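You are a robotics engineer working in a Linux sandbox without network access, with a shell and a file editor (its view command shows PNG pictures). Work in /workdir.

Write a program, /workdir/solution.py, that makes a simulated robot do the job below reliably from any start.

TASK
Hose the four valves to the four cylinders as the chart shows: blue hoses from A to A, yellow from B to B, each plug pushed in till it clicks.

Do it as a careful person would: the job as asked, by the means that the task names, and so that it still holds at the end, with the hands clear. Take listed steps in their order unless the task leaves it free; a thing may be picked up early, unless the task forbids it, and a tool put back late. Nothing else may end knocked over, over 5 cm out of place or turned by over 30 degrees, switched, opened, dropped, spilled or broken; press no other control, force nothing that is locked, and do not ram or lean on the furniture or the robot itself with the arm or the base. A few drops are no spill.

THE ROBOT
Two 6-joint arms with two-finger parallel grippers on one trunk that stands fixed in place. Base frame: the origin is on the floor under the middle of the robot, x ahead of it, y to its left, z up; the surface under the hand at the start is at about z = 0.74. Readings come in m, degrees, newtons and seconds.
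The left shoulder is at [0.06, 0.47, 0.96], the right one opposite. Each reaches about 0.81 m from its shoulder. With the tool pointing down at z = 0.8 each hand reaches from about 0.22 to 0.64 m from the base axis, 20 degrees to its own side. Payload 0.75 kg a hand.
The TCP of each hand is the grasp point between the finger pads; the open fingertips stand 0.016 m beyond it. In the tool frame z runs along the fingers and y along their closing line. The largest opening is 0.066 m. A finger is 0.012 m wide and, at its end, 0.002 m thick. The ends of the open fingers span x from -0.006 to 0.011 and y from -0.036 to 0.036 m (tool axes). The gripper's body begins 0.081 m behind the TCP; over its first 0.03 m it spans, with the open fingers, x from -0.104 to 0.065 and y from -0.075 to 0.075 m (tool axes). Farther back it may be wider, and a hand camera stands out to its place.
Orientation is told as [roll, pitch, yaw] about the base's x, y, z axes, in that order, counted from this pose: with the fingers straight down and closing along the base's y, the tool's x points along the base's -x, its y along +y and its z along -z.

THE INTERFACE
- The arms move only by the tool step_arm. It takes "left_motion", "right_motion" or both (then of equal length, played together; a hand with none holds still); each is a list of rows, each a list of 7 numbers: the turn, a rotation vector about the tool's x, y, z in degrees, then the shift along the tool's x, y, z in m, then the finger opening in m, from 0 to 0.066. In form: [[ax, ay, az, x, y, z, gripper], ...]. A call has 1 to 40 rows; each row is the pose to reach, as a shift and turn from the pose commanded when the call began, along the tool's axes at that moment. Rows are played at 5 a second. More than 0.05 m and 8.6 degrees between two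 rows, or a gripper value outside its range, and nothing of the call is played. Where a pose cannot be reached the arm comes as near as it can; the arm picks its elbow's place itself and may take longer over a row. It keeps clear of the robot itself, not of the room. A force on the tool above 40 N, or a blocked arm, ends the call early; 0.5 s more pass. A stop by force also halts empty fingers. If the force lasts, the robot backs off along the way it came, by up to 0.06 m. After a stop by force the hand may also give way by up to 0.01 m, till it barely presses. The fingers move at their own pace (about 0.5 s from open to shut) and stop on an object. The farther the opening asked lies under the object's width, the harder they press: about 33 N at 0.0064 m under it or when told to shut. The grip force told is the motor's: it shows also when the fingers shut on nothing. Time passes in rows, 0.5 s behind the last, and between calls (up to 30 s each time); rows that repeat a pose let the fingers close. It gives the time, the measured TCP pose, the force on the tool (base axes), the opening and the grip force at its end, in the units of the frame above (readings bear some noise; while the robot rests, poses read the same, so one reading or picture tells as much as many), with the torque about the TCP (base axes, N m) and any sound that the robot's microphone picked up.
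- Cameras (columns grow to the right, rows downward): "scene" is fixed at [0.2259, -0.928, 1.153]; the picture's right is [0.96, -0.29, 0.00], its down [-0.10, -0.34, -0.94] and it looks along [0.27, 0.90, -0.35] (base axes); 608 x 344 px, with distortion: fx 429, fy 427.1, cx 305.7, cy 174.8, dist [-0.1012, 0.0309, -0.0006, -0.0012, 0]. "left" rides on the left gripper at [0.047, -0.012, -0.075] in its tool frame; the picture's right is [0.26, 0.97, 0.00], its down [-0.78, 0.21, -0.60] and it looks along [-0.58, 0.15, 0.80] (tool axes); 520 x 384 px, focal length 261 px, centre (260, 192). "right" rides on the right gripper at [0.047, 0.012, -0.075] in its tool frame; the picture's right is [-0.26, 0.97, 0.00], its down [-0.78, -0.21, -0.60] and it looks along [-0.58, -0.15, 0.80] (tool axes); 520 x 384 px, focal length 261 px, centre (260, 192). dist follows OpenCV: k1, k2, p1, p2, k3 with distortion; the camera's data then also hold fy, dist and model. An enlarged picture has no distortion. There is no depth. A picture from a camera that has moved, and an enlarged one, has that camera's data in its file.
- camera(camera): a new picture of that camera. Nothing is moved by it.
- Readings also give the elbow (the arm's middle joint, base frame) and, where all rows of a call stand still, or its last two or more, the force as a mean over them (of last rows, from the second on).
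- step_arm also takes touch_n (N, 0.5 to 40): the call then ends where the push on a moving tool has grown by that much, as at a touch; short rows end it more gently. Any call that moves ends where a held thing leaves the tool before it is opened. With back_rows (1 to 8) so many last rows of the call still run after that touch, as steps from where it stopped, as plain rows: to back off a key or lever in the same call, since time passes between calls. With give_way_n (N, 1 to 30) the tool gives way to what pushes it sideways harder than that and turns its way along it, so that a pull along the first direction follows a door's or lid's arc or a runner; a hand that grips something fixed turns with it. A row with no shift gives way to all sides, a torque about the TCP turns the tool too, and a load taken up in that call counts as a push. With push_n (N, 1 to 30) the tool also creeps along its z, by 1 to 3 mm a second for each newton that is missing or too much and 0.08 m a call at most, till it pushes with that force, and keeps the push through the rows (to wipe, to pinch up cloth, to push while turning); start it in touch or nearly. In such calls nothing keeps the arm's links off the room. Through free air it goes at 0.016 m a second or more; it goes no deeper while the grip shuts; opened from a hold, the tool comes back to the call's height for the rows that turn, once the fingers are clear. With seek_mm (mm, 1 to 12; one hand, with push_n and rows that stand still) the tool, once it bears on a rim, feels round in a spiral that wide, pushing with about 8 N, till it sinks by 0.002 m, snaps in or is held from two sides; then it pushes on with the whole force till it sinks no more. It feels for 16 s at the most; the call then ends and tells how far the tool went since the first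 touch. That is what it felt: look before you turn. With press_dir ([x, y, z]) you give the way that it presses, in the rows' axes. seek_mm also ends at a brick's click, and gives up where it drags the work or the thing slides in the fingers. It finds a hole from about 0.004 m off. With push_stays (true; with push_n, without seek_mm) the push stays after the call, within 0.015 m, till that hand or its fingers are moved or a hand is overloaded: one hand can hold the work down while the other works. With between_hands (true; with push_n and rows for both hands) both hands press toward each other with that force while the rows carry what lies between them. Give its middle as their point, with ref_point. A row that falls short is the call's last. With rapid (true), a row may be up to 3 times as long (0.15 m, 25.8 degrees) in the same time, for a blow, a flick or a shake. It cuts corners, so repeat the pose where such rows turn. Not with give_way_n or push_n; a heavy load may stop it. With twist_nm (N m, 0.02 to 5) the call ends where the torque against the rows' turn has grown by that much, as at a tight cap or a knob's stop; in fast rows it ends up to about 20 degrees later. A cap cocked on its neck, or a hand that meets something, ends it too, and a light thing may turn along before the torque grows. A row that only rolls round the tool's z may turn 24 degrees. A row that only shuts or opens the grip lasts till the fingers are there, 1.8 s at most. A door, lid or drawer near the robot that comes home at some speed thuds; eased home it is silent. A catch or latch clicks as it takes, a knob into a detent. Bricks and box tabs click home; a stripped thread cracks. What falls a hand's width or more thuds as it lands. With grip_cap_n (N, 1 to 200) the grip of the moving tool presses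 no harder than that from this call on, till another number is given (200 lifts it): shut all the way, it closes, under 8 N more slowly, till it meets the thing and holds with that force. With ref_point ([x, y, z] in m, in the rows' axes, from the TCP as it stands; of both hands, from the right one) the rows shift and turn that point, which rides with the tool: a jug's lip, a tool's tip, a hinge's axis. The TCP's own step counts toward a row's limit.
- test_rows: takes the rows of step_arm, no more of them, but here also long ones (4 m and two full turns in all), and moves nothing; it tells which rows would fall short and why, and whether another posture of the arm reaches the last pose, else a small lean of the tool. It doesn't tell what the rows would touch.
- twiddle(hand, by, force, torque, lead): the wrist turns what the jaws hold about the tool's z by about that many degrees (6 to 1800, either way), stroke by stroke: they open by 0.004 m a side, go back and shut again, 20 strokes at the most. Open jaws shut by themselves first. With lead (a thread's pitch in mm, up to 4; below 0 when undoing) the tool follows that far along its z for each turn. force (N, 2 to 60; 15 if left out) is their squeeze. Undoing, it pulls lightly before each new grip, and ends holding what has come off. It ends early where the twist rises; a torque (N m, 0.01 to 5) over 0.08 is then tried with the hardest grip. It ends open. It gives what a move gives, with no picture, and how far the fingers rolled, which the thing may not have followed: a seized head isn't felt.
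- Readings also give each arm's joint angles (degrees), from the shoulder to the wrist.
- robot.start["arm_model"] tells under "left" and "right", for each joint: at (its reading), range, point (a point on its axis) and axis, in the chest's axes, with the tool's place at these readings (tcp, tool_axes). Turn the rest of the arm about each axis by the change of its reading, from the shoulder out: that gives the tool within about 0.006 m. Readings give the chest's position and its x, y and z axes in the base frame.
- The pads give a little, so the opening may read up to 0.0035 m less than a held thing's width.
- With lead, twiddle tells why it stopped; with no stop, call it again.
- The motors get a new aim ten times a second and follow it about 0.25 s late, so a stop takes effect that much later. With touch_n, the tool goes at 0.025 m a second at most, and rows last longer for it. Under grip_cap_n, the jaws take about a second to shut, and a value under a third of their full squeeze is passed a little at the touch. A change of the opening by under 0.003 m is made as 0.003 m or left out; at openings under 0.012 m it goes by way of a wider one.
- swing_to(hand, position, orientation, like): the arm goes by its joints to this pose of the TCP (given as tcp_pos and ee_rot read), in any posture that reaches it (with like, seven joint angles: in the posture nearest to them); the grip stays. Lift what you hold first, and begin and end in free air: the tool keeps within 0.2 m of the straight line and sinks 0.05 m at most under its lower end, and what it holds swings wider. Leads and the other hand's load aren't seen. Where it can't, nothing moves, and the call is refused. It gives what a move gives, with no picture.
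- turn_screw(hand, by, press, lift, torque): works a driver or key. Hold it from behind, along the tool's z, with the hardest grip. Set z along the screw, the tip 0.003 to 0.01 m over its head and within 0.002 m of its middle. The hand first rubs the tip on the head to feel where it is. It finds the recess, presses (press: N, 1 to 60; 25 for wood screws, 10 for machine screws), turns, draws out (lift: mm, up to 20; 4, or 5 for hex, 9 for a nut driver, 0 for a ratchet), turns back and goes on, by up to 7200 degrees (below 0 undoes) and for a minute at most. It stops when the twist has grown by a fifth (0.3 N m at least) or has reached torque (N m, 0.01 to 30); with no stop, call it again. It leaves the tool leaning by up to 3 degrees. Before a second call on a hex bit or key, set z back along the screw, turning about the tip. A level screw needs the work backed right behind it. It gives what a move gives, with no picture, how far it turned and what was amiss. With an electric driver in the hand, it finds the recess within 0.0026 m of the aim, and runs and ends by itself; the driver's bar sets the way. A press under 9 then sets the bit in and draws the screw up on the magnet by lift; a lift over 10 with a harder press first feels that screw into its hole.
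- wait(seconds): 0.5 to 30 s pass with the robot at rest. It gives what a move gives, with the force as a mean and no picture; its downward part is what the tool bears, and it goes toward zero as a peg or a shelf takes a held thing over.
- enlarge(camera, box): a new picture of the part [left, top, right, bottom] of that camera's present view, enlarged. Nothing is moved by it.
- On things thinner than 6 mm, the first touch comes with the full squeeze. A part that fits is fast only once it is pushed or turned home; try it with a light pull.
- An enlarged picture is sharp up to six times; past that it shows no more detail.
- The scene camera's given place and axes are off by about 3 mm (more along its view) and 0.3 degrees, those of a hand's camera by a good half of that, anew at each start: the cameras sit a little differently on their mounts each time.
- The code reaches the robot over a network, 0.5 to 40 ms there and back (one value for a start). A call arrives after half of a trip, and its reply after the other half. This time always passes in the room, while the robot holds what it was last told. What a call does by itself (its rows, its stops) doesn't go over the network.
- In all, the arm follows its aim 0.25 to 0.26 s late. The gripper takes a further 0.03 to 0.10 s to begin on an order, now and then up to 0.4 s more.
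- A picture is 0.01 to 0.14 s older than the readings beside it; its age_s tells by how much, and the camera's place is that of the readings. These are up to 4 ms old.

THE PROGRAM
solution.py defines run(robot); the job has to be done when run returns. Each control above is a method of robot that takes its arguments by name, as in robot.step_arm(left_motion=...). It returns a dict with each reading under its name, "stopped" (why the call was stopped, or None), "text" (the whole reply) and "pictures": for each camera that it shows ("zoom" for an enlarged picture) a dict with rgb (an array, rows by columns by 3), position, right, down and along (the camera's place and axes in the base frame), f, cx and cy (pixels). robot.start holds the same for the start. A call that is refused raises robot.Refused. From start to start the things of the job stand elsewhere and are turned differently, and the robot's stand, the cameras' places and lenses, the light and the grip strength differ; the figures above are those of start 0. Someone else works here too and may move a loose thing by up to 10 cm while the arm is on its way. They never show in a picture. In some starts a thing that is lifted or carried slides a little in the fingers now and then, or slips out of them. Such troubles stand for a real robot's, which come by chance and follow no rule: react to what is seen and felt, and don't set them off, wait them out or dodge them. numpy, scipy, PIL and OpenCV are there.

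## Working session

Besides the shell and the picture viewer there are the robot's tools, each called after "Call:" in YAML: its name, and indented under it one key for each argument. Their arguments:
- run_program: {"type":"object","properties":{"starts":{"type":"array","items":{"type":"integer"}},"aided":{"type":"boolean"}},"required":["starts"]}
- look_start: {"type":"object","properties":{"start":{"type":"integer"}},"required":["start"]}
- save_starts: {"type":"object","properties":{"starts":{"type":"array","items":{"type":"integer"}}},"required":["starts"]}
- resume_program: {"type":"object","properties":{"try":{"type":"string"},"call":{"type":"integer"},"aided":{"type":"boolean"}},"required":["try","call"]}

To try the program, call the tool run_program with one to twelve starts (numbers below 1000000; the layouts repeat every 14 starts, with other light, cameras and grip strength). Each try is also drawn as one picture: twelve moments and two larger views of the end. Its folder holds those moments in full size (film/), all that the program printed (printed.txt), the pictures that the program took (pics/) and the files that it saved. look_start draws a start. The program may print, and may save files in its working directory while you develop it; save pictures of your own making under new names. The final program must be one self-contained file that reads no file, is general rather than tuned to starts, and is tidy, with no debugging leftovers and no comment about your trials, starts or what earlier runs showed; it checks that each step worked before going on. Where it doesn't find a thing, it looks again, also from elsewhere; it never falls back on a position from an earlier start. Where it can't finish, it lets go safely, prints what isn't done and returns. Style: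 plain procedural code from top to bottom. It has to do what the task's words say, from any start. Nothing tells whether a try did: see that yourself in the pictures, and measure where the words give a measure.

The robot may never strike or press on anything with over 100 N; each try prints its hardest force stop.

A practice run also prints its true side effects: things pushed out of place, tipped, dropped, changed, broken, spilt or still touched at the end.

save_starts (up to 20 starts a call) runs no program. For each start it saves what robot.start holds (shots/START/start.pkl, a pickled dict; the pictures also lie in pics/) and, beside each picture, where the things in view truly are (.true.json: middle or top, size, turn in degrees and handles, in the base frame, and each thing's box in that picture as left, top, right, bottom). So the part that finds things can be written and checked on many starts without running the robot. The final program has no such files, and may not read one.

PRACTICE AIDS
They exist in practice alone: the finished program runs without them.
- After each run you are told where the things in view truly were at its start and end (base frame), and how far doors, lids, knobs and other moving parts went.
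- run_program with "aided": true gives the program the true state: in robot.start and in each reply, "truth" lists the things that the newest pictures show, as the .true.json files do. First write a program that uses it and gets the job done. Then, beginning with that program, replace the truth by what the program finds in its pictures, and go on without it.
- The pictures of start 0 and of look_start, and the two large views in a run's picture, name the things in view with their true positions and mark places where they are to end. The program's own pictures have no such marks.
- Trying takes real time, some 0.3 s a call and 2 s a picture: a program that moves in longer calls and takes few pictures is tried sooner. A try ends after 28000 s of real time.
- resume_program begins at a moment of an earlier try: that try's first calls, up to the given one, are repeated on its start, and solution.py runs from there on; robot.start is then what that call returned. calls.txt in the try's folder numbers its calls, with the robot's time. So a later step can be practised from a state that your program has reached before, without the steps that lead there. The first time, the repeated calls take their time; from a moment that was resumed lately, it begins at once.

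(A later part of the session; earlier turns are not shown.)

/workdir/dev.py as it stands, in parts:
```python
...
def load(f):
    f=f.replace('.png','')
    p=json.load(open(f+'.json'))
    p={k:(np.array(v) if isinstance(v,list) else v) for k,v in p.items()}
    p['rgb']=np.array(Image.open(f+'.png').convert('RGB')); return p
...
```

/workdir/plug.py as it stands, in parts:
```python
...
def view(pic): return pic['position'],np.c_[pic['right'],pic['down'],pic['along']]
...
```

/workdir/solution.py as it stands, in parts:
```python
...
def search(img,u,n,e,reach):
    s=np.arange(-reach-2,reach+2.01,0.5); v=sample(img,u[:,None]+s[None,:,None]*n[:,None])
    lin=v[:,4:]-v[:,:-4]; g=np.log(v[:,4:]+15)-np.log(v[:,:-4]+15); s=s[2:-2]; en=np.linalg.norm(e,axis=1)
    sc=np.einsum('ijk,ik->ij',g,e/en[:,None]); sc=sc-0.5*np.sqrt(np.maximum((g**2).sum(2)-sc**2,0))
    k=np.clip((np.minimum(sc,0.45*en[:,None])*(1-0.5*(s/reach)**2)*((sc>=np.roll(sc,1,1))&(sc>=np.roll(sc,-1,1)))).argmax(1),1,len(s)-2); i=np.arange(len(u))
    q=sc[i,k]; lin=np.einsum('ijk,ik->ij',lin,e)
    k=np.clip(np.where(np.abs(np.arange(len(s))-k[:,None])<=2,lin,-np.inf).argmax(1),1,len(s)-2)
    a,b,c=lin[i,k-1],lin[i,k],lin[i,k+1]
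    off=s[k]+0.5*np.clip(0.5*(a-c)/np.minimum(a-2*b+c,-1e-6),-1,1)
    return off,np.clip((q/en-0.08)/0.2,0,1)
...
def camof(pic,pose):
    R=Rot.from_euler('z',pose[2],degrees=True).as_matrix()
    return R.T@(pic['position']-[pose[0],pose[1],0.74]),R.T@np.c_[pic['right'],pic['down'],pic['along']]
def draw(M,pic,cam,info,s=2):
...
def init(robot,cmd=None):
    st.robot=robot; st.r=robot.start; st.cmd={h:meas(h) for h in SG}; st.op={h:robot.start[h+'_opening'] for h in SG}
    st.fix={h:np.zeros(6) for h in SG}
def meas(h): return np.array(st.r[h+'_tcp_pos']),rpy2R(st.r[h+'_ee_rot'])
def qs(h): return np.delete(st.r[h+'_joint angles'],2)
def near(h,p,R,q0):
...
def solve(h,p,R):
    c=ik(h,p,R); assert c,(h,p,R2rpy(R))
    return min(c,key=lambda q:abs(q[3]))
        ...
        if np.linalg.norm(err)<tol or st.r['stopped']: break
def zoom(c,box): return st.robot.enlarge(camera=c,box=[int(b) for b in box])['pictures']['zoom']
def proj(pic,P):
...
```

```bash
mkdir -p /workdir/src && cd /workdir/src && cat > a_arm.py <<'EOF'
"""Hoses four valves to four cylinders with two arms.

Both arms are first calibrated against the plate, so that they work in one true frame. For each
hose, one hand takes a plug off the table and lets the other plug hang, the second hand takes that
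one, and each hand pushes its plug home. Lengths are in metres and angles in degrees.
"""
import itertools
from types import SimpleNamespace

import cv2
import numpy as np
from scipy.optimize import least_squares, linear_sum_assignment
from scipy.spatial.transform import Rotation

MM = 0.001
TABLE = 0.74
UP = np.array([0.0, 0.0, 1.0])
HANDS = ("left", "right")
OTHER = {"left": "right", "right": "left"}
SIDE = {"left": 1, "right": -1}

job = SimpleNamespace()


# ---------------------------------------------------------------- geometry

def unit(v):
    v = np.asarray(v, float)
    return v / np.linalg.norm(v, axis=-1, keepdims=True)


def rot_y(angle):
    c, s = np.cos(np.radians(angle)), np.sin(np.radians(angle))
    return np.array([[c, 0, s], [0, 1, 0], [-s, 0, c]])


def rot_z(angle):
    c, s = np.cos(np.radians(angle)), np.sin(np.radians(angle))
    return np.array([[c, -s, 0], [s, c, 0], [0, 0, 1]])


def rot(vector):
    return cv2.Rodrigues(np.radians(np.asarray(vector, float)))[0]


def turn(A, B):
    """The rotation vector that takes axes A to axes B, in A's axes."""
    return Rotation.from_matrix(A.T @ B).as_rotvec(degrees=True)


def angle_between(a, b):
    return np.degrees(np.arccos(np.clip(unit(a) @ unit(b), -1, 1)))


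def level(azimuth):
    return rot_z(azimuth)[:, 0]


def azimuth_of(v):
    return np.degrees(np.arctan2(v[1], v[0]))


def wrap(angle):
    return (angle + 180) % 360 - 180


def slanted(axis, toward, slant):
    """Tool axes whose z leans from `axis` toward `toward`, with the camera on the side of `axis`."""
    toward = unit(toward - axis * (axis @ toward))
    c, s = np.cos(np.radians(slant)), np.sin(np.radians(slant))
    x, z = s * axis - c * toward, c * axis + s * toward
    return np.c_[x, np.cross(z, x), z]


# ---------------------------------------------------------------- the arms

UPPER_ARM, FOREARM, HAND_LENGTH = np.array([0.0595, 0, 0.3]), 0.3, 0.1998
JOINT_LOW = np.array([-175, -104, 2, -175, -105, -175])
JOINT_HIGH = np.array([175, 70, 178, 175, 126, 175])
JOINT_PLAY = np.array([0.28, 0.8, 0.55, 0.28, 0.3, 0.42])
TOOL_DOWN = np.diag([-1.0, 1.0, -1.0])
WIDE_OPEN = 0.066


def shoulder(hand):
    return np.array([0.06, 0.47 * SIDE[hand], 0.96])


def heading(hand, point):
    return azimuth_of(point - shoulder(hand))


def read_pose(hand, q):
    """The tool pose that the robot reports at joint readings q."""
    s = -SIDE[hand]
    R = rot_z(s * q[0]) @ rot_y(q[1])
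    p = shoulder(hand) + R @ UPPER_ARM
    R = R @ rot_y(q[2])
    p = p + R[:, 2] * FOREARM
    R = R @ rot_z(s * q[3]) @ rot_y(q[4]) @ rot_z(s * q[5])
    return p + R[:, 2] * HAND_LENGTH, R


def read_joints(hand, p, R):
    """Both wrist postures that give this reported pose; none if it is out of reach."""
    s, upper = -SIDE[hand], np.linalg.norm(UPPER_ARM)
    w = p - R[:, 2] * HAND_LENGTH - shoulder(hand)
    cosine = (w @ w - upper ** 2 - FOREARM ** 2) / (2 * upper * FOREARM)
    if abs(cosine) > 1:
        return []
    bend, crank = np.arccos(cosine), np.arctan2(UPPER_ARM[0], UPPER_ARM[2])
    lift = np.arctan2(np.hypot(w[0], w[1]), w[2]) - np.arctan2(FOREARM * np.sin(bend), upper + FOREARM * cosine)
    yaw, pitch, elbow = azimuth_of(w), np.degrees(lift - crank), np.degrees(bend + crank)
    M = (rot_z(yaw) @ rot_y(pitch + elbow)).T @ R
    swivel, wrist, roll = azimuth_of(M[:, 2]), angle_between(M[:, 2], UP), azimuth_of([-M[2, 0], M[2, 1]])
    return [np.array([s * yaw, pitch, elbow, s * wrap(swivel + flip), sign * wrist, s * wrap(roll + flip)])
            for flip, sign in ((0, 1), (180, -1))]


def nearest(postures, q):
    return min(postures, key=lambda c: np.abs(c - q).sum())


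def true_pose(hand, q, errors=None):
    """The tool's true pose; errors are six joint offsets and the shift and turn of the shoulder."""
    e = job.arm[hand].errors if errors is None else errors
    p, R = read_pose(hand, q + e[:6])
    B = rot(e[9:12])
    return shoulder(hand) + e[6:9] * MM + B @ (p - shoulder(hand)), B @ R


def postures(hand, p, R, margin=3):
    """The joint readings, inside the joints' ranges, that put the tool truly at this pose."""
    e = job.arm[hand].errors
    B = rot(e[9:12])
    found = read_joints(hand, shoulder(hand) + B.T @ (p - shoulder(hand) - e[6:9] * MM), B.T @ R)
    return [q for q in (c - e[:6] for c in found) if np.all((q > JOINT_LOW + margin) & (q < JOINT_HIGH - margin))]


def reported(hand):
    R = Rotation.from_euler("xyz", job.reply[hand + "_ee_rot"], degrees=True).as_matrix() @ TOOL_DOWN
    return np.array(job.reply[hand + "_tcp_pos"]), R


def joints(hand):
    q = np.delete(job.reply[hand + "_joint angles"], 2)
    return nearest(read_joints(hand, *reported(hand)) or [q], q)


def pose(hand):
    return true_pose(hand, joints(hand))


def opening(hand):
    return job.reply[hand + "_opening"]


def sag(hand, q):
    """How far the command has to lead the joints against gravity."""
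    radius = np.linalg.norm((read_pose(hand, q)[0] - shoulder(hand))[:2])
    return np.array([0, -2.35 * radius, -0.3, 0, -0.45, 0])


# ---------------------------------------------------------------- motion

def play(paths, **options):
    """Plays lists of commanded joint angles, one list for each moving hand; False if it is stopped."""
    length = max(len(path) for path in paths.values())
    for first in range(0, length, 40):
        motions = {}
        for hand, path in paths.items():
            arm, path = job.arm[hand], (list(path) + [path[-1]] * length)[first:min(first + 40, length)]
            p0, R0 = read_pose(hand, arm.command)
            motions[hand + "_motion"] = [np.r_[turn(R0, R), R0.T @ (p - p0), arm.opening].tolist()
                                         for p, R in (read_pose(hand, q) for q in path)]
            arm.command = path[-1]
        job.reply = job.robot.step_arm(**motions, **options)
        if job.reply["stopped"]:
            print('STOP', job.reply["stopped"])  #DEV
            for hand in paths:
                job.arm[hand].command = joints(hand)
            return False
    return True


def rows_needed(hand, start, end, step):
    poses = [read_pose(hand, q) for q in np.linspace(start, end, 7)]
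    longest = max(max(np.linalg.norm(b[0] - a[0]) / step, np.linalg.norm(turn(a[1], b[1])) / 7.5)
                  for a, b in zip(poses, poses[1:]))
    return int(max(6 * longest, np.abs(end - start).max() / 12)) + 1


def travel(routes, step=0.035, **options):
    """Moves one or both arms through lists of postures, leg by leg in step with each other."""
    paths = {hand: [job.arm[hand].command] for hand in routes}
    for leg in range(max(len(route) for route in routes.values())):
        ends = {hand: route[min(leg, len(route) - 1)] for hand, route in routes.items()}
        ends = {hand: q + sag(hand, q) for hand, q in ends.items()}
        count = max(rows_needed(hand, paths[hand][-1], ends[hand], step) for hand in routes)
        for hand, path in paths.items():
            path.extend(np.linspace(path[-1], ends[hand], count + 1)[1:])
    return play({hand: path[1:] + path[-1:] for hand, path in paths.items()}, **options)


def reach(hand, p, R, near=None):
    """The posture for a true pose that lies nearest to another (or the present one); None if there is none."""
    found = postures(hand, p, R)
    return nearest(found, joints(hand) if near is None else near) if found else None


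def settle(hand, p, R, along, tolerance=0.0008, tries=3):
    """Comes to a true pose from one side of each joint's play, again if it misses; gives the miss."""
    goal = reach(hand, p, R)
    before = reach(hand, p - 0.005 * along, R, goal)
    way = np.where(before <= goal, 1, -1)
    lead = sag(hand, goal) + JOINT_PLAY * way
    for _ in range(tries):
        past = (joints(hand) - goal) * way > -0.3
        end = goal + lead
        run_up = end - way * np.where(past, 2 * JOINT_PLAY + 0.5, 0.5)
        start = job.arm[hand].command
        path = list(np.linspace(start, run_up, rows_needed(hand, start, run_up, 0.015) + 1)[1:])
        arrived = play({hand: path + list(np.linspace(run_up, end, 4)) + [end]})
        miss, lead = pose(hand)[0] - p, end - joints(hand)
        print('  settle', hand, np.round(miss * 1000, 1), np.round(joints(hand) - goal, 2))  #DEV
        if not arrived or np.linalg.norm(miss) < tolerance:
            break
    return miss


def grip(hand, width, rows=3):
    job.arm[hand].opening = width
    play({hand: [job.arm[hand].command] * rows})


def begin(robot):
    job.robot, job.reply, job.arm, job.views = robot, robot.start, {}, []
    job.plate = None
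    for hand in HANDS:
        p, R = reported(hand)
        picture = robot.start["pictures"][hand]
        mount = R.T @ (picture["position"] - p), R.T @ np.c_[picture["right"], picture["down"], picture["along"]]
        job.arm[hand] = SimpleNamespace(command=joints(hand), opening=WIDE_OPEN, mount=mount, errors=np.zeros(18))


# ---------------------------------------------------------------- pictures

def camera_pose(hand, q, errors=None):
    """A hand camera's true place and axes; the last six errors are the shift and turn of its mount."""
    e = job.arm[hand].errors if errors is None else errors
    p, R = true_pose(hand, q, e)
    place, axes = job.arm[hand].mount
    return p + R @ (place + e[12:15] * MM), R @ rot(e[15:18]) @ axes


def shoot(hand):
    shot = job.robot.camera(camera=hand)["pictures"][hand]
    q = joints(hand)
    return SimpleNamespace(rgb=shot["rgb"], f=shot["f"], centre=np.array([shot["cx"], shot["cy"]]),
                           q=q, camera=camera_pose(hand, q))


def close_up(hand, point, radius):
    """An enlarged picture round a point; None if the camera doesn't look that way."""
    whole = job.robot.start["pictures"][hand]
    q, size = joints(hand), np.array(whole["rgb"].shape[1::-1])
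    camera = camera_pose(hand, q)
    x = (point - camera[0]) @ camera[1]
    middle = x[:2] / max(x[2], MM) * whole["f"] + [whole["cx"], whole["cy"]]
    if np.any(middle < 0) or np.any(middle > size):
        return None
    half = size / 2 * np.clip(2 * radius * whole["f"] / x[2] / size[1], 1 / 6, 1)
    middle = np.clip(middle, half, size - half)
    box = np.rint(np.r_[middle - half, middle + half]).astype(int).tolist()
    shot = job.robot.enlarge(camera=hand, box=box)["pictures"]["zoom"]
    return SimpleNamespace(rgb=shot["rgb"], f=shot["f"], centre=np.array([shot["cx"], shot["cy"]]), q=q, camera=camera)


def project(picture, points, camera=None):
    place, axes = camera or picture.camera
    x = (points - place) @ axes
    return x[..., :2] / np.maximum(x[..., 2:], 1e-6) * picture.f + picture.centre


def rays(picture, pixels, camera=None):
    return np.c_[(pixels - picture.centre) / picture.f, np.ones(len(pixels))] @ (camera or picture.camera)[1].T


def inside(picture, pixels, margin=0):
    return np.all((pixels > margin) & (pixels < np.array(picture.rgb.shape[1::-1]) - margin), axis=-1)


def smooth(image, sigma):
    return cv2.GaussianBlur(image.astype(np.float32), (0, 0), sigma)


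def sample(image, pixels):
    u = np.clip(pixels - 0.5, -9, 9999).astype(np.float32)
    return cv2.remap(image, u[..., 0], u[..., 1], cv2.INTER_LINEAR, borderMode=cv2.BORDER_REPLICATE)


def aimed(hand, R, target, distance, pixel=(0, -60)):
    """Where the tool must be for its camera to see the target at a pixel, counted from the middle."""
    place, axes = job.arm[hand].mount
    return target - R @ (place + distance * axes @ unit([*pixel, job.robot.start["pictures"][hand]["f"]]))


def peak_offset(before, at, after):
    return np.clip(0.5 * (before - after) / np.minimum(before - 2 * at + after, -1e-6), -1, 1)
EOF
cat > b_plate.py <<'EOF'


# ---------------------------------------------------------------- the plate

# The plate's frame starts on the table under the middle of its near edge. Its parts are in mm.
VALVE_Y, CYLINDER_Y = (72, 24, -24, -72), (120, 40, -40, -120)
VALVE_X, CYLINDER_X = {"A": 92.5, "B": 46.5}, {"A": 166.5, "B": 244.6}
VALVE_TOP, CYLINDER_TOP = 53.0, 54.3
PLATE_LENGTH, PLATE_HALF_WIDTH = 296.4, 162.0
PLATE_MIDDLE = np.array([130, 0, 40]) * MM
SHADES = dict(table=(115, 118, 118), plate=(105, 103, 100), metal=(150, 148, 145), barrel=(150, 148, 145),
              blue=(40, 90, 145), black=(25, 25, 25), white=(200, 198, 190), orange=(215, 175, 135),
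              collar=(185, 185, 183), hole=(70, 70, 70), steel=(95, 92, 88))


def plate_parts():
    """Boxes (x0, x1, y0, y1, z0, z1, shade) and upright rounds (x, y, radius, z0, z1, shade)."""
    boxes = [(0, PLATE_LENGTH, -PLATE_HALF_WIDTH, PLATE_HALF_WIDTH, 0, 6, "plate"),
             (31.4, 107, -97.2, 97.2, 6, 14.8, "metal")]
    rounds, ports = [], []
    for y in VALVE_Y:
        boxes += [(33.5, 105, y - 13.7, y + 13.7, 14.8, 35.7, "blue"),
                  (5.6, 33.5, y - 13.7, y + 13.7, 10.8, 35.7, "black"),
                  (8.3, 28.7, y - 13.3, y + 13.3, 35.7, 35.8, "white")]
        ports += [(x, y, VALVE_TOP) for x in VALVE_X.values()]
    for y in CYLINDER_Y:
        boxes += [(x - 11.8, x + 11.8, y - 14.7, y + 14.7, 6, 35.4, "metal") for x in CYLINDER_X.values()]
        boxes += [(x - 8.2, x + 8.2, y + 18.8, y + 35.2, 6, 6.1, "white") for x in (166.6, 281.1)]
        boxes += [(178.3, 232.8, y - 11.8, y + 11.8, 11, 29.4, "barrel"),
                  (199.5, 221.8, y - 28.2, y + 28.2, 35.3, 35.8, "orange")]
        ports += [(x, y, CYLINDER_TOP) for x in CYLINDER_X.values()]
    for x, y, top in ports:
        rounds += [(x, y, 7.7, 35.5, top - 2.5, "steel"), (x, y, 8.1, top - 2.5, top, "collar"),
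                   (x, y, 3.4, top, top + 0.05, "hole")]
    for s in (-1, 1):
        boxes += [(x - 9.2, x + 9.2, s * 116.1 - 9.2, s * 116.1 + 9.2, 6, 6.1, "white") for x in VALVE_X.values()]
        rounds += [(x, s * 147.8, 5.1, 6, 9.4, "black") for x in (13.6, 109.5)]
    return boxes, rounds


def plate_model():
    """The parts as arrays, with points and tangents along their upper edges."""
    boxes, rounds = plate_parts()
    edges = []
    for x0, x1, y0, y1, _, z, shade in boxes:
        corners = np.array([[x0, y0, z], [x1, y0, z], [x1, y1, z], [x0, y1, z]], float)
        for a, b in zip(corners, np.roll(corners, -1, axis=0)):
            count = max(3, int(np.linalg.norm(b - a) / (12 if shade == "plate" else 4)))
            if shade != "barrel":
                edges += [(point, unit(b - a)) for point in np.linspace(a, b, count + 2)[1:-1]]
    for x, y, radius, _, z, shade in rounds:
        if shade != "steel":
            edges += [([x, y, z] + radius * level(a), level(a + 90)) for a in range(0, 360, 30)]
    names = [part[-1] for part in boxes + rounds] + ["table"]
    return SimpleNamespace(boxes=np.array([b[:6] for b in boxes]) * MM, rounds=np.array([r[:5] for r in rounds]) * MM,
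                           names=np.array(names), shades=np.array([SHADES[name] for name in names], float),
                           points=np.array([e[0] for e in edges]) * MM, tangents=np.array([e[1] for e in edges]))


PLATE = plate_model()


def cast(origin, directions):
    """For each ray in the plate's frame: how far it gets, which part it meets, and whether on its top."""
    d = np.where(np.abs(directions) < 1e-9, 1e-9, directions)
    a, b = ((PLATE.boxes[:, k::2] - origin)[None] / d[:, None] for k in (0, 1))
    low = np.minimum(a, b)
    enter = low.max(2)
    on_box = np.where((enter <= np.maximum(a, b).min(2)) & (enter > 0), enter, np.inf)
    box_top = low[:, :, 2] >= enter
    offset = origin[:2] - PLATE.rounds[:, :2]
    square, cross = (d[:, :2] ** 2).sum(1)[:, None], d[:, :2] @ offset.T
    gap = cross ** 2 - square * ((offset ** 2).sum(1) - PLATE.rounds[:, 2] ** 2)
    root = np.sqrt(np.maximum(gap, 0))
    a, b = ((PLATE.rounds[:, k] - origin[2]) / d[:, 2:] for k in (3, 4))
    enter = np.maximum((-cross - root) / square, np.minimum(a, b))
    leave = np.minimum((-cross + root) / square, np.maximum(a, b))
    on_round = np.where((gap > 0) & (enter <= leave) & (enter > 0), enter, np.inf)
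    distance = np.c_[on_box, on_round, np.full(len(d), 1e3)]
    top = np.c_[box_top, np.minimum(a, b) >= enter, np.ones(len(d), bool)]
    ray, part = np.arange(len(d)), distance.argmin(1)
    return distance[ray, part], part, top[ray, part]


def visible_edges(picture, camera):
    """Edge points that should show, with their normals in the picture and the contrast to expect."""
    shown = np.flatnonzero(inside(picture, project(picture, PLATE.points, camera), 4))
    shown = shown[cast(camera[0], PLATE.points[shown] - camera[0])[0] > 0.995]
    points = PLATE.points[shown]
    pixels = project(picture, points, camera)
    normals = unit(project(picture, points + 1e-4 * PLATE.tangents[shown], camera) - pixels)[:, ::-1] * [1, -1]
    contrast, grey = 0, True
    for side in (1, -1):
        _, part, top = cast(camera[0], rays(picture, pixels + 1.2 * side * normals, camera))
        contrast = contrast + side * np.log(PLATE.shades[part] * np.where(top, 1, 0.65)[:, None] + 15)
        grey = grey & np.isin(PLATE.names[part], ["metal", "barrel", "plate", "table"])
    strong = (np.linalg.norm(contrast, axis=1) > 0.5) & ~grey
    return points[strong], normals[strong], contrast[strong]


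def find_edges(image, pixels, normals, contrast, search):
    """How far along each normal the expected edge lies, and how clear it is."""
    steps = np.arange(-search - 2, search + 2.01, 0.5)
    strip = sample(image, pixels[:, None] + steps[None, :, None] * normals[:, None])
    steps, size, rows = steps[2:-2], np.linalg.norm(contrast, axis=1), np.arange(len(pixels))
    change = np.log(strip[:, 4:] + 15) - np.log(strip[:, :-4] + 15)
    score = np.einsum("ijk,ik->ij", change, contrast / size[:, None])
    score -= 0.5 * np.sqrt(np.maximum((change ** 2).sum(2) - score ** 2, 0))
    peaks = (score >= np.roll(score, 1, 1)) & (score >= np.roll(score, -1, 1))
    best = (np.minimum(score, 0.45 * size[:, None]) * (1 - 0.5 * (steps / search) ** 2) * peaks).argmax(1)
    clear = np.clip((score[rows, best] / size - 0.08) / 0.2, 0, 1)
    slope = np.einsum("ijk,ik->ij", strip[:, 4:] - strip[:, :-4], contrast)
    best = np.where(np.abs(np.arange(len(steps)) - best[:, None]) <= 2, slope, -np.inf).argmax(1)
    best = np.clip(best, 1, len(steps) - 2)
    return steps[best] + 0.5 * peak_offset(*(slope[rows, best + k] for k in (-1, 0, 1))), clear


def track_plate(picture, camera, searches=(10, 7, 5, 3, 2, 2)):
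    """Refines a camera's pose in the plate's frame; also gives how many edge points fit, and their share."""
    def nudged(x):
        R = rot(np.degrees(x[3:]))
        return pivot + R @ (camera[0] - pivot) + x[:3], R @ camera[1]

    image, total = smooth(picture.rgb, 0.7), np.zeros(6)
    for search in searches:
        points, normals, contrast = visible_edges(picture, camera)
        if len(points) < 60:
            return camera, 0, 0
        pixels, pivot = project(picture, points, camera), points.mean(0)
        offsets, clear = find_edges(image, pixels, normals, contrast, search)
        goals = pixels + normals * offsets[:, None]
        stiffness = np.diag(np.repeat([search / 0.01, search / 0.08], 3) ** 2)
        for spread in (0.6, 0.6, 0.3, 0.3):
            pixels = project(picture, points, camera)
            miss = ((goals - pixels) * normals).sum(1)
            J = np.stack([((project(picture, points, nudged(x)) - pixels) * normals).sum(1) / 1e-4
                          for x in 1e-4 * np.eye(6)], 1)
            weights = clear / (1 + (miss / (search * spread)) ** 2) ** 2
            x = np.linalg.solve(J.T @ (J * weights[:, None]) + stiffness, J.T @ (weights * miss) - stiffness @ total)
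            total += x
            camera = nudged(x)
    fitting = (clear * (np.abs(miss) < 1)).sum()
    return camera, fitting, fitting / len(points)


def spot_plate(picture):
    """A rough pose of the plate, from the blue valves and the orange tags."""
    cell = 0.004
    xs, ys = np.arange(0.1, 0.9, cell), np.arange(-0.45, 0.45, cell)
    pixels = project(picture, np.stack(np.meshgrid(xs, ys, [TABLE + 0.035], indexing="ij"), -1)[:, :, 0])
    seen = inside(picture, pixels)
    flat = sample(smooth(np.log(picture.rgb + 15.0), 0.8), pixels)
    hue = flat[..., 2] - flat[..., 0]
    hue -= np.median(hue[seen]) if seen.any() else 0
    maps = dict(blue=np.clip((hue - 0.3) / 0.2, 0, 1), orange=np.clip((-hue - 0.12) / 0.1, 0, 1) * (hue > -0.7))
    grid = np.stack(np.meshgrid(*[np.arange(-48, 49) * cell] * 2, indexing="ij"), -1)
    best = (-np.inf,)
    for yaw in range(-30, 31, 2):
        x, y = np.moveaxis(grid @ rot_z(yaw)[:2, :2] + PLATE_MIDDLE[:2], -1, 0)
        score = 0
        for name, found in maps.items():
            mask = smooth(sum((x > b[0]) & (x < b[1]) & (y > b[2]) & (y < b[3])
                              for b in PLATE.boxes[PLATE.names[:len(PLATE.boxes)] == name]), 1)
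            score = score + cv2.filter2D(np.float32(found * seen), -1, mask - 0.8 * smooth(mask, 4),
                                         borderType=cv2.BORDER_CONSTANT)
        i, j = np.unravel_index(score.argmax(), score.shape)
        if score[i, j] > best[0]:
            best = score[i, j], np.array([xs[i], ys[j], TABLE]) - PLATE_MIDDLE[0] * level(yaw), rot_z(yaw)
    return best[1:]


def on_plate(x, y, z):
    return job.plate[0] + job.plate[1] @ np.array([x, y, z]) * MM


def note_plate(hand, picture, rough=False):
    """Measures the plate in a hand's picture and keeps that for the calibration; False if it doesn't show."""
    guesses = [job.plate] if job.plate else []
    if rough:
        origin, axes = spot_plate(picture)
        pitch = VALVE_Y[0] - VALVE_Y[1]
        guesses += [(origin + axes @ [x * MM, y * MM, 0], axes)
                    for x, y in ((0, 0), (10, 0), (-10, 0), (0, 10), (0, -10), (0, pitch), (0, -pitch))]
    place, look = picture.camera
    camera, fitting, share = max((track_plate(picture, (axes.T @ (place - origin), axes.T @ look))
                                  for origin, axes in guesses), key=lambda result: result[1])
    print('  plate', hand, int(fitting), round(share, 2))  #DEV
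    if fitting < 200 or share < 0.42:
        return False
    job.views.append((hand, picture.q, camera))
    return True


def calibrate():
    """Fits both arms' errors and the plate's pose to all views of the plate; gives the misses in mm."""
    spread = np.r_[500, 500, 1, 0.1, 0.1, 30, np.tile(np.repeat([3, 3, 2, 0.3, 1.5, 0.2], 3), 2)]
    noise = np.repeat([0.3, 0.06], 3)

    def unpack(x):
        return (x[:3] * MM + [0.3, 0, TABLE], rot(x[3:6])), dict(zip(HANDS, x[6:].reshape(2, -1)))

    def misses(x):
        (origin, axes), errors = unpack(x)
        rows = []
        for hand, q, (seen_place, seen_look) in job.views:
            place, look = camera_pose(hand, q, errors[hand])
            R = look @ seen_look.T
            shift = place + R @ (PLATE_MIDDLE - seen_place) - origin - axes @ PLATE_MIDDLE
            rows.append(np.r_[shift / MM, np.degrees(cv2.Rodrigues(axes.T @ R)[0][:, 0])])
        return np.array(rows)

    x, weights = np.zeros(len(spread)), np.ones((len(job.views), 1))
    for _ in range(3):
        x = least_squares(lambda x: np.r_[(weights * misses(x) / noise).ravel(), x / spread], x, method="lm",
                          diff_step=None, x_scale=np.minimum(spread, 3), ftol=1e-4).x
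        weights = 1 / np.sqrt(1 + (misses(x) / noise / 3) ** 2).max(1, keepdims=True)
    job.plate, errors = unpack(x)
    for hand in HANDS:
        job.arm[hand].errors = errors[hand]
    print('  calibrated', np.round(x[:6], 2), np.round(np.linalg.norm(misses(x)[:, :3], axis=1), 1))  #DEV
    return np.linalg.norm(misses(x)[:, :3], axis=1)
EOF
cd .. && cat > mk.sh <<'EOF'
#!/bin/bash
# usage: mk.sh tail.py  -> solution.py ; also lib.py (no tail)
cat src/[a-w]_*.py > lib.py
cat lib.py $1 > solution.py
EOF
chmod +x mk.sh && ./mk.sh /dev/null && cat > sim.py <<'EOF'
from lib import *
import pickle
np.set_printoptions(precision=4,suppress=True,linewidth=160)
def offline(s=0,plate=None):
    class R: pass
    r=R(); r.start=pickle.load(open(f'/workdir/shots/{s}/start.pkl','rb')); begin(r)
    if plate is not None: job.plate=(np.array([*plate,TABLE]),np.eye(3))
LAY=[(.355,-.05),(.255,-.05),(.305,0),(.305,-.1),(.255,-.1),(.355,0),(.305,0),(.255,-.05),(.305,-.05),(.255,.05),(.255,.05),(.255,.05),(.355,-.1),(.305,-.05)]
EOF
cat > t.py <<'EOF'
from sim import *
import time
offline(3)
pose0,obs=pickle.load(open('runs/009_start3/obs.pkl','rb'))
for n in (3,5,14):
    job.views=[(o[0],o[1],o[-1]) for o in obs[:15][::15//n][:n]+obs[15:][::14//n][:n]]
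    t=time.time(); calibrate(); print(time.time()-t); print(job.arm['left'].errors.round(2),job.arm['right'].errors.round(2),sep='\n')
print(job.arm['left'].mount)
EOF
python3 t.py
```

```text
  calibrated [  9.98 -95.88   0.57  -0.02  -0.02   0.55] [0.1 0.2 0.2 0.2 0.2 0.2]
0.19307875633239746
[-1.07 -0.47  0.34  1.11  0.66 -1.    0.01  0.91 -1.03  0.16  0.06  0.01  0.81  1.02  0.32 -0.39 -0.07 -0.01]
[-0.68 -0.89  0.39  4.23 -2.76  0.91 -0.01 -0.92 -1.25  0.06  0.33 -0.01  1.1   1.51  0.64 -0.32  0.07 -0.01]
  calibrated [  9.93 -95.52   0.81  -0.     0.01   0.7 ] [0.1 0.2 0.  0.1 0.2 0.3 0.3 0.2 0.1 0.2]
0.3960721492767334
[-1.05 -0.19  0.27  1.13  0.63 -0.88  0.04  1.82 -1.62 -0.03 -0.05  0.01 -0.04  0.95 -0.69 -0.37  0.06 -0.01]
[-0.55 -0.66  0.13  4.23 -2.69  0.87 -0.04 -1.82 -1.6   0.16  0.33 -0.    1.08  1.13  0.49 -0.35  0.1  -0.01]
  calibrated [ 11.03 -95.48   0.74  -0.01  -0.     0.73] [0.3 0.2 0.2 0.2 0.1 0.2 0.2 0.1 0.1 0.2 0.3 0.3 0.3 0.2 0.2 0.4 0.3 0.2 0.1 0.3 0.5 0.1 0.5 0.3 0.4 0.4 0.3 0.3]
0.8222439289093018
[-1.11 -0.1   0.12  1.14  0.66 -0.87 -0.    2.2  -1.47 -0.01 -0.09  0.01 -0.06  1.08 -0.28 -0.39  0.04 -0.01]
[-0.61 -0.59 -0.01  4.24 -2.66  0.76  0.   -2.2  -1.48  0.19  0.42 -0.01  0.5   0.96  0.52 -0.29  0.19 -0.01]
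(array([ 0.0464, -0.0124, -0.0752]), array([[ 0.2549, -0.7759, -0.5772],
       [ 0.9671,  0.2059,  0.1502],
       [ 0.0023, -0.5964,  0.8027]]))
```

```bash
cd /workdir && cat runs/009_start3/pics/121_right.json runs/009_start3/pics/122_zoom.json | tr -d ' \n'; echo; python3 - <<'EOF'
import re
s=open('src/a_arm.py').read()
a=s.index('def shoot(hand):'); b=s.index('def project(')
s=s[:a]+'''def developed(hand, shot):
    """A hand camera's picture with the true pose from which it was taken."""
    place, axes = job.arm[hand].mount
    R = np.c_[shot["right"], shot["down"], shot["along"]] @ axes.T
    q = nearest(read_joints(hand, shot["position"] - R @ place, R) or [joints(hand)], joints(hand))
    return SimpleNamespace(rgb=shot["rgb"], f=shot["f"], centre=np.array([shot["cx"], shot["cy"]]),
                           q=q, camera=camera_pose(hand, q))


def shoot(hand):
    return developed(hand, job.robot.camera(camera=hand)["pictures"][hand])


def close_up(hand, point, radius):
    """An enlarged picture round a point, or as near to it as the camera sees."""
    whole = job.robot.start["pictures"][hand]
    place, axes = camera_pose(hand, joints(hand))
    x, size = (point - place) @ axes, np.array(whole["rgb"].shape[1::-1])
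    scale = whole["f"] / max(x[2], MM)
    half = size / 2 * np.clip(2 * radius * scale / size[1], 1 / 6, 1)
    middle = np.clip(x[:2] * scale + [whole["cx"], whole["cy"]], half, size - half)
    box = np.rint(np.r_[middle - half, middle + half]).astype(int).tolist()
    return developed(hand, job.robot.enlarge(camera=hand, box=box)["pictures"]["zoom"])


'''+s[b:]
open('src/a_arm.py','w').write(s)
EOF
./mk.sh /dev/null; cat > t.py <<'EOF'
from sim import *
def look(hand,target,swing,slant,roll,dist):
    R=slanted(-UP,level(heading(hand,target)+swing*SIDE[hand]),slant)@rot_z(roll*SIDE[hand])
    return aimed(hand,R,target,dist),R
def cov(V,plate):
    offline(0,plate); T=on_plate(130,0,40); rows=[]
    spread=np.r_[500, 500, 1, 0.1, 0.1, 30, np.tile(np.repeat([3, 3, 2, 0.3, 1.5, 0.2], 3), 2)]
    views=[]
    for h in HANDS:
        for v in V:
            p,R=look(h,T,*v); q=reach(h,p,R,np.array([50,10,80,0,60,0]))
            if q is None: print('no',h,v); continue
            views.append((h,q)); print(h,v,p.round(2),q.round(0))
    def f(x):
        e=dict(zip(HANDS,x[6:].reshape(2,-1))); out=[]
        for h,q in views:
            p0,C0=camera_pose(h,q,np.zeros(18)); p,C=camera_pose(h,q,e[h]); R=C@C0.T
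            out+=[(p+R@(T-p0)-(job.plate[0]+x[:3]*MM+rot(x[3:6])@PLATE_MIDDLE))/MM/0.3,turn(rot(x[3:6]),R)/0.06]
        return np.concatenate(out)
    J=np.stack([(f(d*1e-3)-f(0*d))/1e-3 for d in np.eye(42)],1); C=np.linalg.inv(J.T@J+np.diag(spread**-2.))
    def pred(h,p,R,cam):
        q=reach(h,p,R,np.array([50,10,80,0,60,0]))
        def g(x):
            e=dict(zip(HANDS,x[6:].reshape(2,-1)))
            if cam: p0,C0=camera_pose(h,q,np.zeros(18)); p1,C1=camera_pose(h,q,e[h]); a=p1+C1@C0.T@(p-p0)
            else: a=true_pose(h,q,e[h])[0]
            return (a-(x[:3]*MM+rot(x[3:6])@(p-job.plate[0])))/MM
        G=np.stack([(g(d*1e-3)-g(0*d))/1e-3 for d in np.eye(42)],1); return np.sqrt(np.diag(G@C@G.T)).round(2)
    for P in (on_plate(46,-72,60),on_plate(244,120,60)):
        print('insert',pred('left',P,slanted(-UP,level(heading('left',P)),48),1))
    P=on_plate(150,240,6); print('pick',pred('left',P,slanted(level(-90),-UP,48),0))
V=[(0,0,0,.33),(-30,-20,0,.3),(30,25,0,.3),(-20,10,-70,.3),(20,0,70,.3)]
cov(V,(.305,-.05))
EOF
python3 t.py
```

```text
{"position":[0.297,-0.3676,0.8619],"right":[0.9703,-0.2071,-0.1253],"down":[-0.2019,-0.978,0.0528],"along":[-0.1335,-0.0259,-0.9907],"f":260.9,"cx":260.0,"cy":192.0,"age_s":0.043}{"position":[0.297,-0.3676,0.8619],"right":[0.9703,-0.2071,-0.1253],"down":[-0.2019,-0.978,0.0528],"along":[-0.1335,-0.0259,-0.9907],"f":753.2,"cx":288.9,"cy":303.2,"age_s":0.03}
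no left (0, 0, 0, 0.33)
no left (-30, -20, 0, 0.3)
left (30, 25, 0, 0.3) [ 0.29 -0.01  0.93] [ 71.  26.  82. -22.  56.  56.]
left (-20, 10, -70, 0.3) [ 0.36 -0.03  0.98] [58. 44. 39.  3. 88. 54.]
no left (20, 0, 70, 0.3)
right (0, 0, 0, 0.33) [ 0.37 -0.1   1.01] [51. 26. 64.  0. 90.  2.]
no right (-30, -20, 0, 0.3)
right (30, 25, 0, 0.3) [ 0.29 -0.08  0.93] [ 68.  12. 103. -24.  51.  63.]
right (-20, 10, -70, 0.3) [ 0.35 -0.06  0.98] [53. 23. 75.  3. 73. 54.]
right (20, 0, 70, 0.3) [ 0.43 -0.12  0.98] [ 44.  31.  60.   0.  89. -55.]
insert [1.23 1.24 1.14]
insert [1.3  1.34 1.47]
pick [2.44 1.61 1.26]
```

```bash
cd /workdir && cat > src/e_steps.py <<'EOF'


# ---------------------------------------------------------------- getting ready

# Outer points of the gripper in the tool frame: fingertips, bar, camera and the bracket opposite it.
HULL = np.array([(x, s * y, z) for s in (-1, 1) for x, y, z in (
    (2, 36, 16), (30, 75, -81), (-30, 75, -81), (66, 25, -72), (-104, 21, -98), (-104, 21, -140))]) * MM
EASY = np.array([50, 10, 80, 0, 60, 0])


def comfortable(hand, p, R, near=EASY):
    """A posture for this pose that keeps off the arm's full stretch and the wrist's dead point, or None."""
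    found = [q for q in postures(hand, p, R) if q[2] > 30 and abs(q[4]) > 12]
    return nearest(found, near) if found else None


def parked(hand):
    p = np.array([0.33, 0.28 * SIDE[hand], 1.04])
    return comfortable(hand, p, slanted(-UP, level(heading(hand, p)), 15))


def viewpoints(hand, target, count):
    """Postures, as unlike each other as can be, from which the hand's camera sees the target."""
    found = []
    for swing, slant, roll, distance in itertools.product((0, -30, 30), (15, 0, 30, -15), (0, -40, 40, -80, 80),
                                                          (0.33, 0.28)):
        R = slanted(-UP, level(heading(hand, target) + swing), slant) @ rot_z(roll)
        p = aimed(hand, R, target, distance)
        q, hull = comfortable(hand, p, R), p + HULL @ R.T
        if q is not None and hull[:, 2].min() > TABLE + 0.13 and hull[:, 0].max() < target[0] + 0.12:
            found.append(q)
    chosen = found[:1]
    while len(chosen) < min(count, len(found)):
        chosen.append(max(found, key=lambda q: min(np.linalg.norm((q - c) * [2, 2, 2, 2, 2, 0.7]) for c in chosen)))
    return chosen


def find_plate():
    """Finds the plate and calibrates both arms on it."""
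    travel({hand: [parked(hand)] for hand in HANDS})
    for hand in HANDS:
        for x, y in ((0.43, 0), (0.4, 0.12), (0.4, -0.12), (0.52, 0), (0.33, 0)):
            target = on_plate(*PLATE_MIDDLE / MM) if job.plate else np.array([x, y, TABLE + 0.04])
            views = viewpoints(hand, target, 1)
            if views and travel({hand: views}) and note_plate(hand, shoot(hand), rough=True):
                calibrate()
                break
        else:
            return False
        left_over = viewpoints(hand, on_plate(*PLATE_MIDDLE / MM), 7)[1:]
        while left_over:
            left_over.sort(key=lambda q: np.abs(q - joints(hand)).max())
            travel({hand: [left_over.pop(0)]})
            picture = shoot(hand)
            if note_plate(hand, picture) or note_plate(hand, picture, rough=True):
                calibrate()
        travel({hand: [parked(hand)]})
    return all(sum(view[0] == hand for view in job.views) >= 4 for hand in HANDS)
EOF
./mk.sh /dev/null; python3 - <<'EOF'
s=open('t.py').read()
s=s.replace('''        for v in V:
            p,R=look(h,T,*v); q=reach(h,p,R,np.array([50,10,80,0,60,0]))
            if q is None: print('no',h,v); continue
            views.append((h,q)); print(h,v,p.round(2),q.round(0))''','''        for q in viewpoints(h,T,V):
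            views.append((h,q))
            if h=='left' and V==7: print(h,true_pose(h,q)[0].round(2),q.round(0))''')
s=s[:s.index('V=[')]+'''
for V in (5,7,10): cov(V,(.305,-.05))
cov(7,(.355,-.1)); print(parked('left'))
'''
open('t.py','w').write(s)
EOF
python3 t.py
```

```text
insert [0.46 0.36 0.31]
insert [0.46 0.65 0.47]
pick [0.95 0.57 0.82]
left [0.34 0.05 0.98] [57. 20. 80. -1. 65.  3.]
left [ 0.34 -0.06  1.  ] [63. 44. 34. -2. 87. 89.]
left [0.48 0.07 0.92] [  36.   34.   71.   26.   57. -139.]
left [0.36 0.11 0.94] [ 49.   7. 110.   5.  33. -49.]
left [ 0.27 -0.05  0.95] [ 76.  30.  73. -27.  61. 102.]
left [0.29 0.05 0.94] [ 70.  13. 102. -29.  47.  23.]
left [0.44 0.07 0.99] [ 46.  30.  62.   2.  74. -89.]
insert [0.37 0.32 0.28]
insert [0.38 0.52 0.38]
pick [0.77 0.49 0.71]
insert [0.28 0.23 0.25]
insert [0.29 0.34 0.3 ]
pick [0.57 0.41 0.55]
left [ 0.39 -0.    0.98] [56. 36. 53. -1. 76.  3.]
left [0.53 0.02 0.92] [  38.   53.   37.   22.   70. -130.]
left [0.4  0.06 0.94] [ 49.  19.  93.   4.  38. -47.]
left [ 0.32 -0.1   0.95] [ 73.  46.  43. -24.  71.  93.]
left [0.33 0.   0.94] [ 67.  25.  83. -26.  52.  16.]
left [0.5  0.08 0.94] [ 34.  35.  67.  26.  60. -98.]
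left [ 0.38 -0.07  0.94] [60. 39. 60. -4. 52. 89.]
insert [0.36 0.28 0.25]
insert [0.31 0.47 0.34]
pick [0.65 0.51 0.67]
[ 35.1342 -14.9349 111.0981  -0.      68.8368  -0.    ]
```

```bash
cd /workdir && cat > tail.py <<'EOF'


import pickle, time
np.set_printoptions(precision=4, suppress=True, linewidth=160)
def save(name):
    pickle.dump({k: v for k, v in vars(job).items() if k not in ('robot', 'reply')}, open(name, 'wb'))
def run(robot):
    begin(robot); t=time.time()
    print(find_plate(), time.time()-t, job.reply['time_s']); save('state.pkl')
    for hand in HANDS: print(job.arm[hand].errors.round(2))
    pics=[]
    qs={}
    for hand in HANDS:
        R=slanted(level(-90*SIDE[hand]),-UP,48); T=on_plate(150,240*SIDE[hand],6)
        qs[hand]=[comfortable(hand,aimed(hand,R,T,0.30),R,joints(hand))]; print(qs[hand])
    travel(qs)
    for hand in HANDS: pics.append((hand,shoot(hand)))
    pickle.dump((job.plate,pics,robot.start.get('truth')),open('survey.pkl','wb'))
EOF
./mk.sh tail.py
```

```text
(no output)
```

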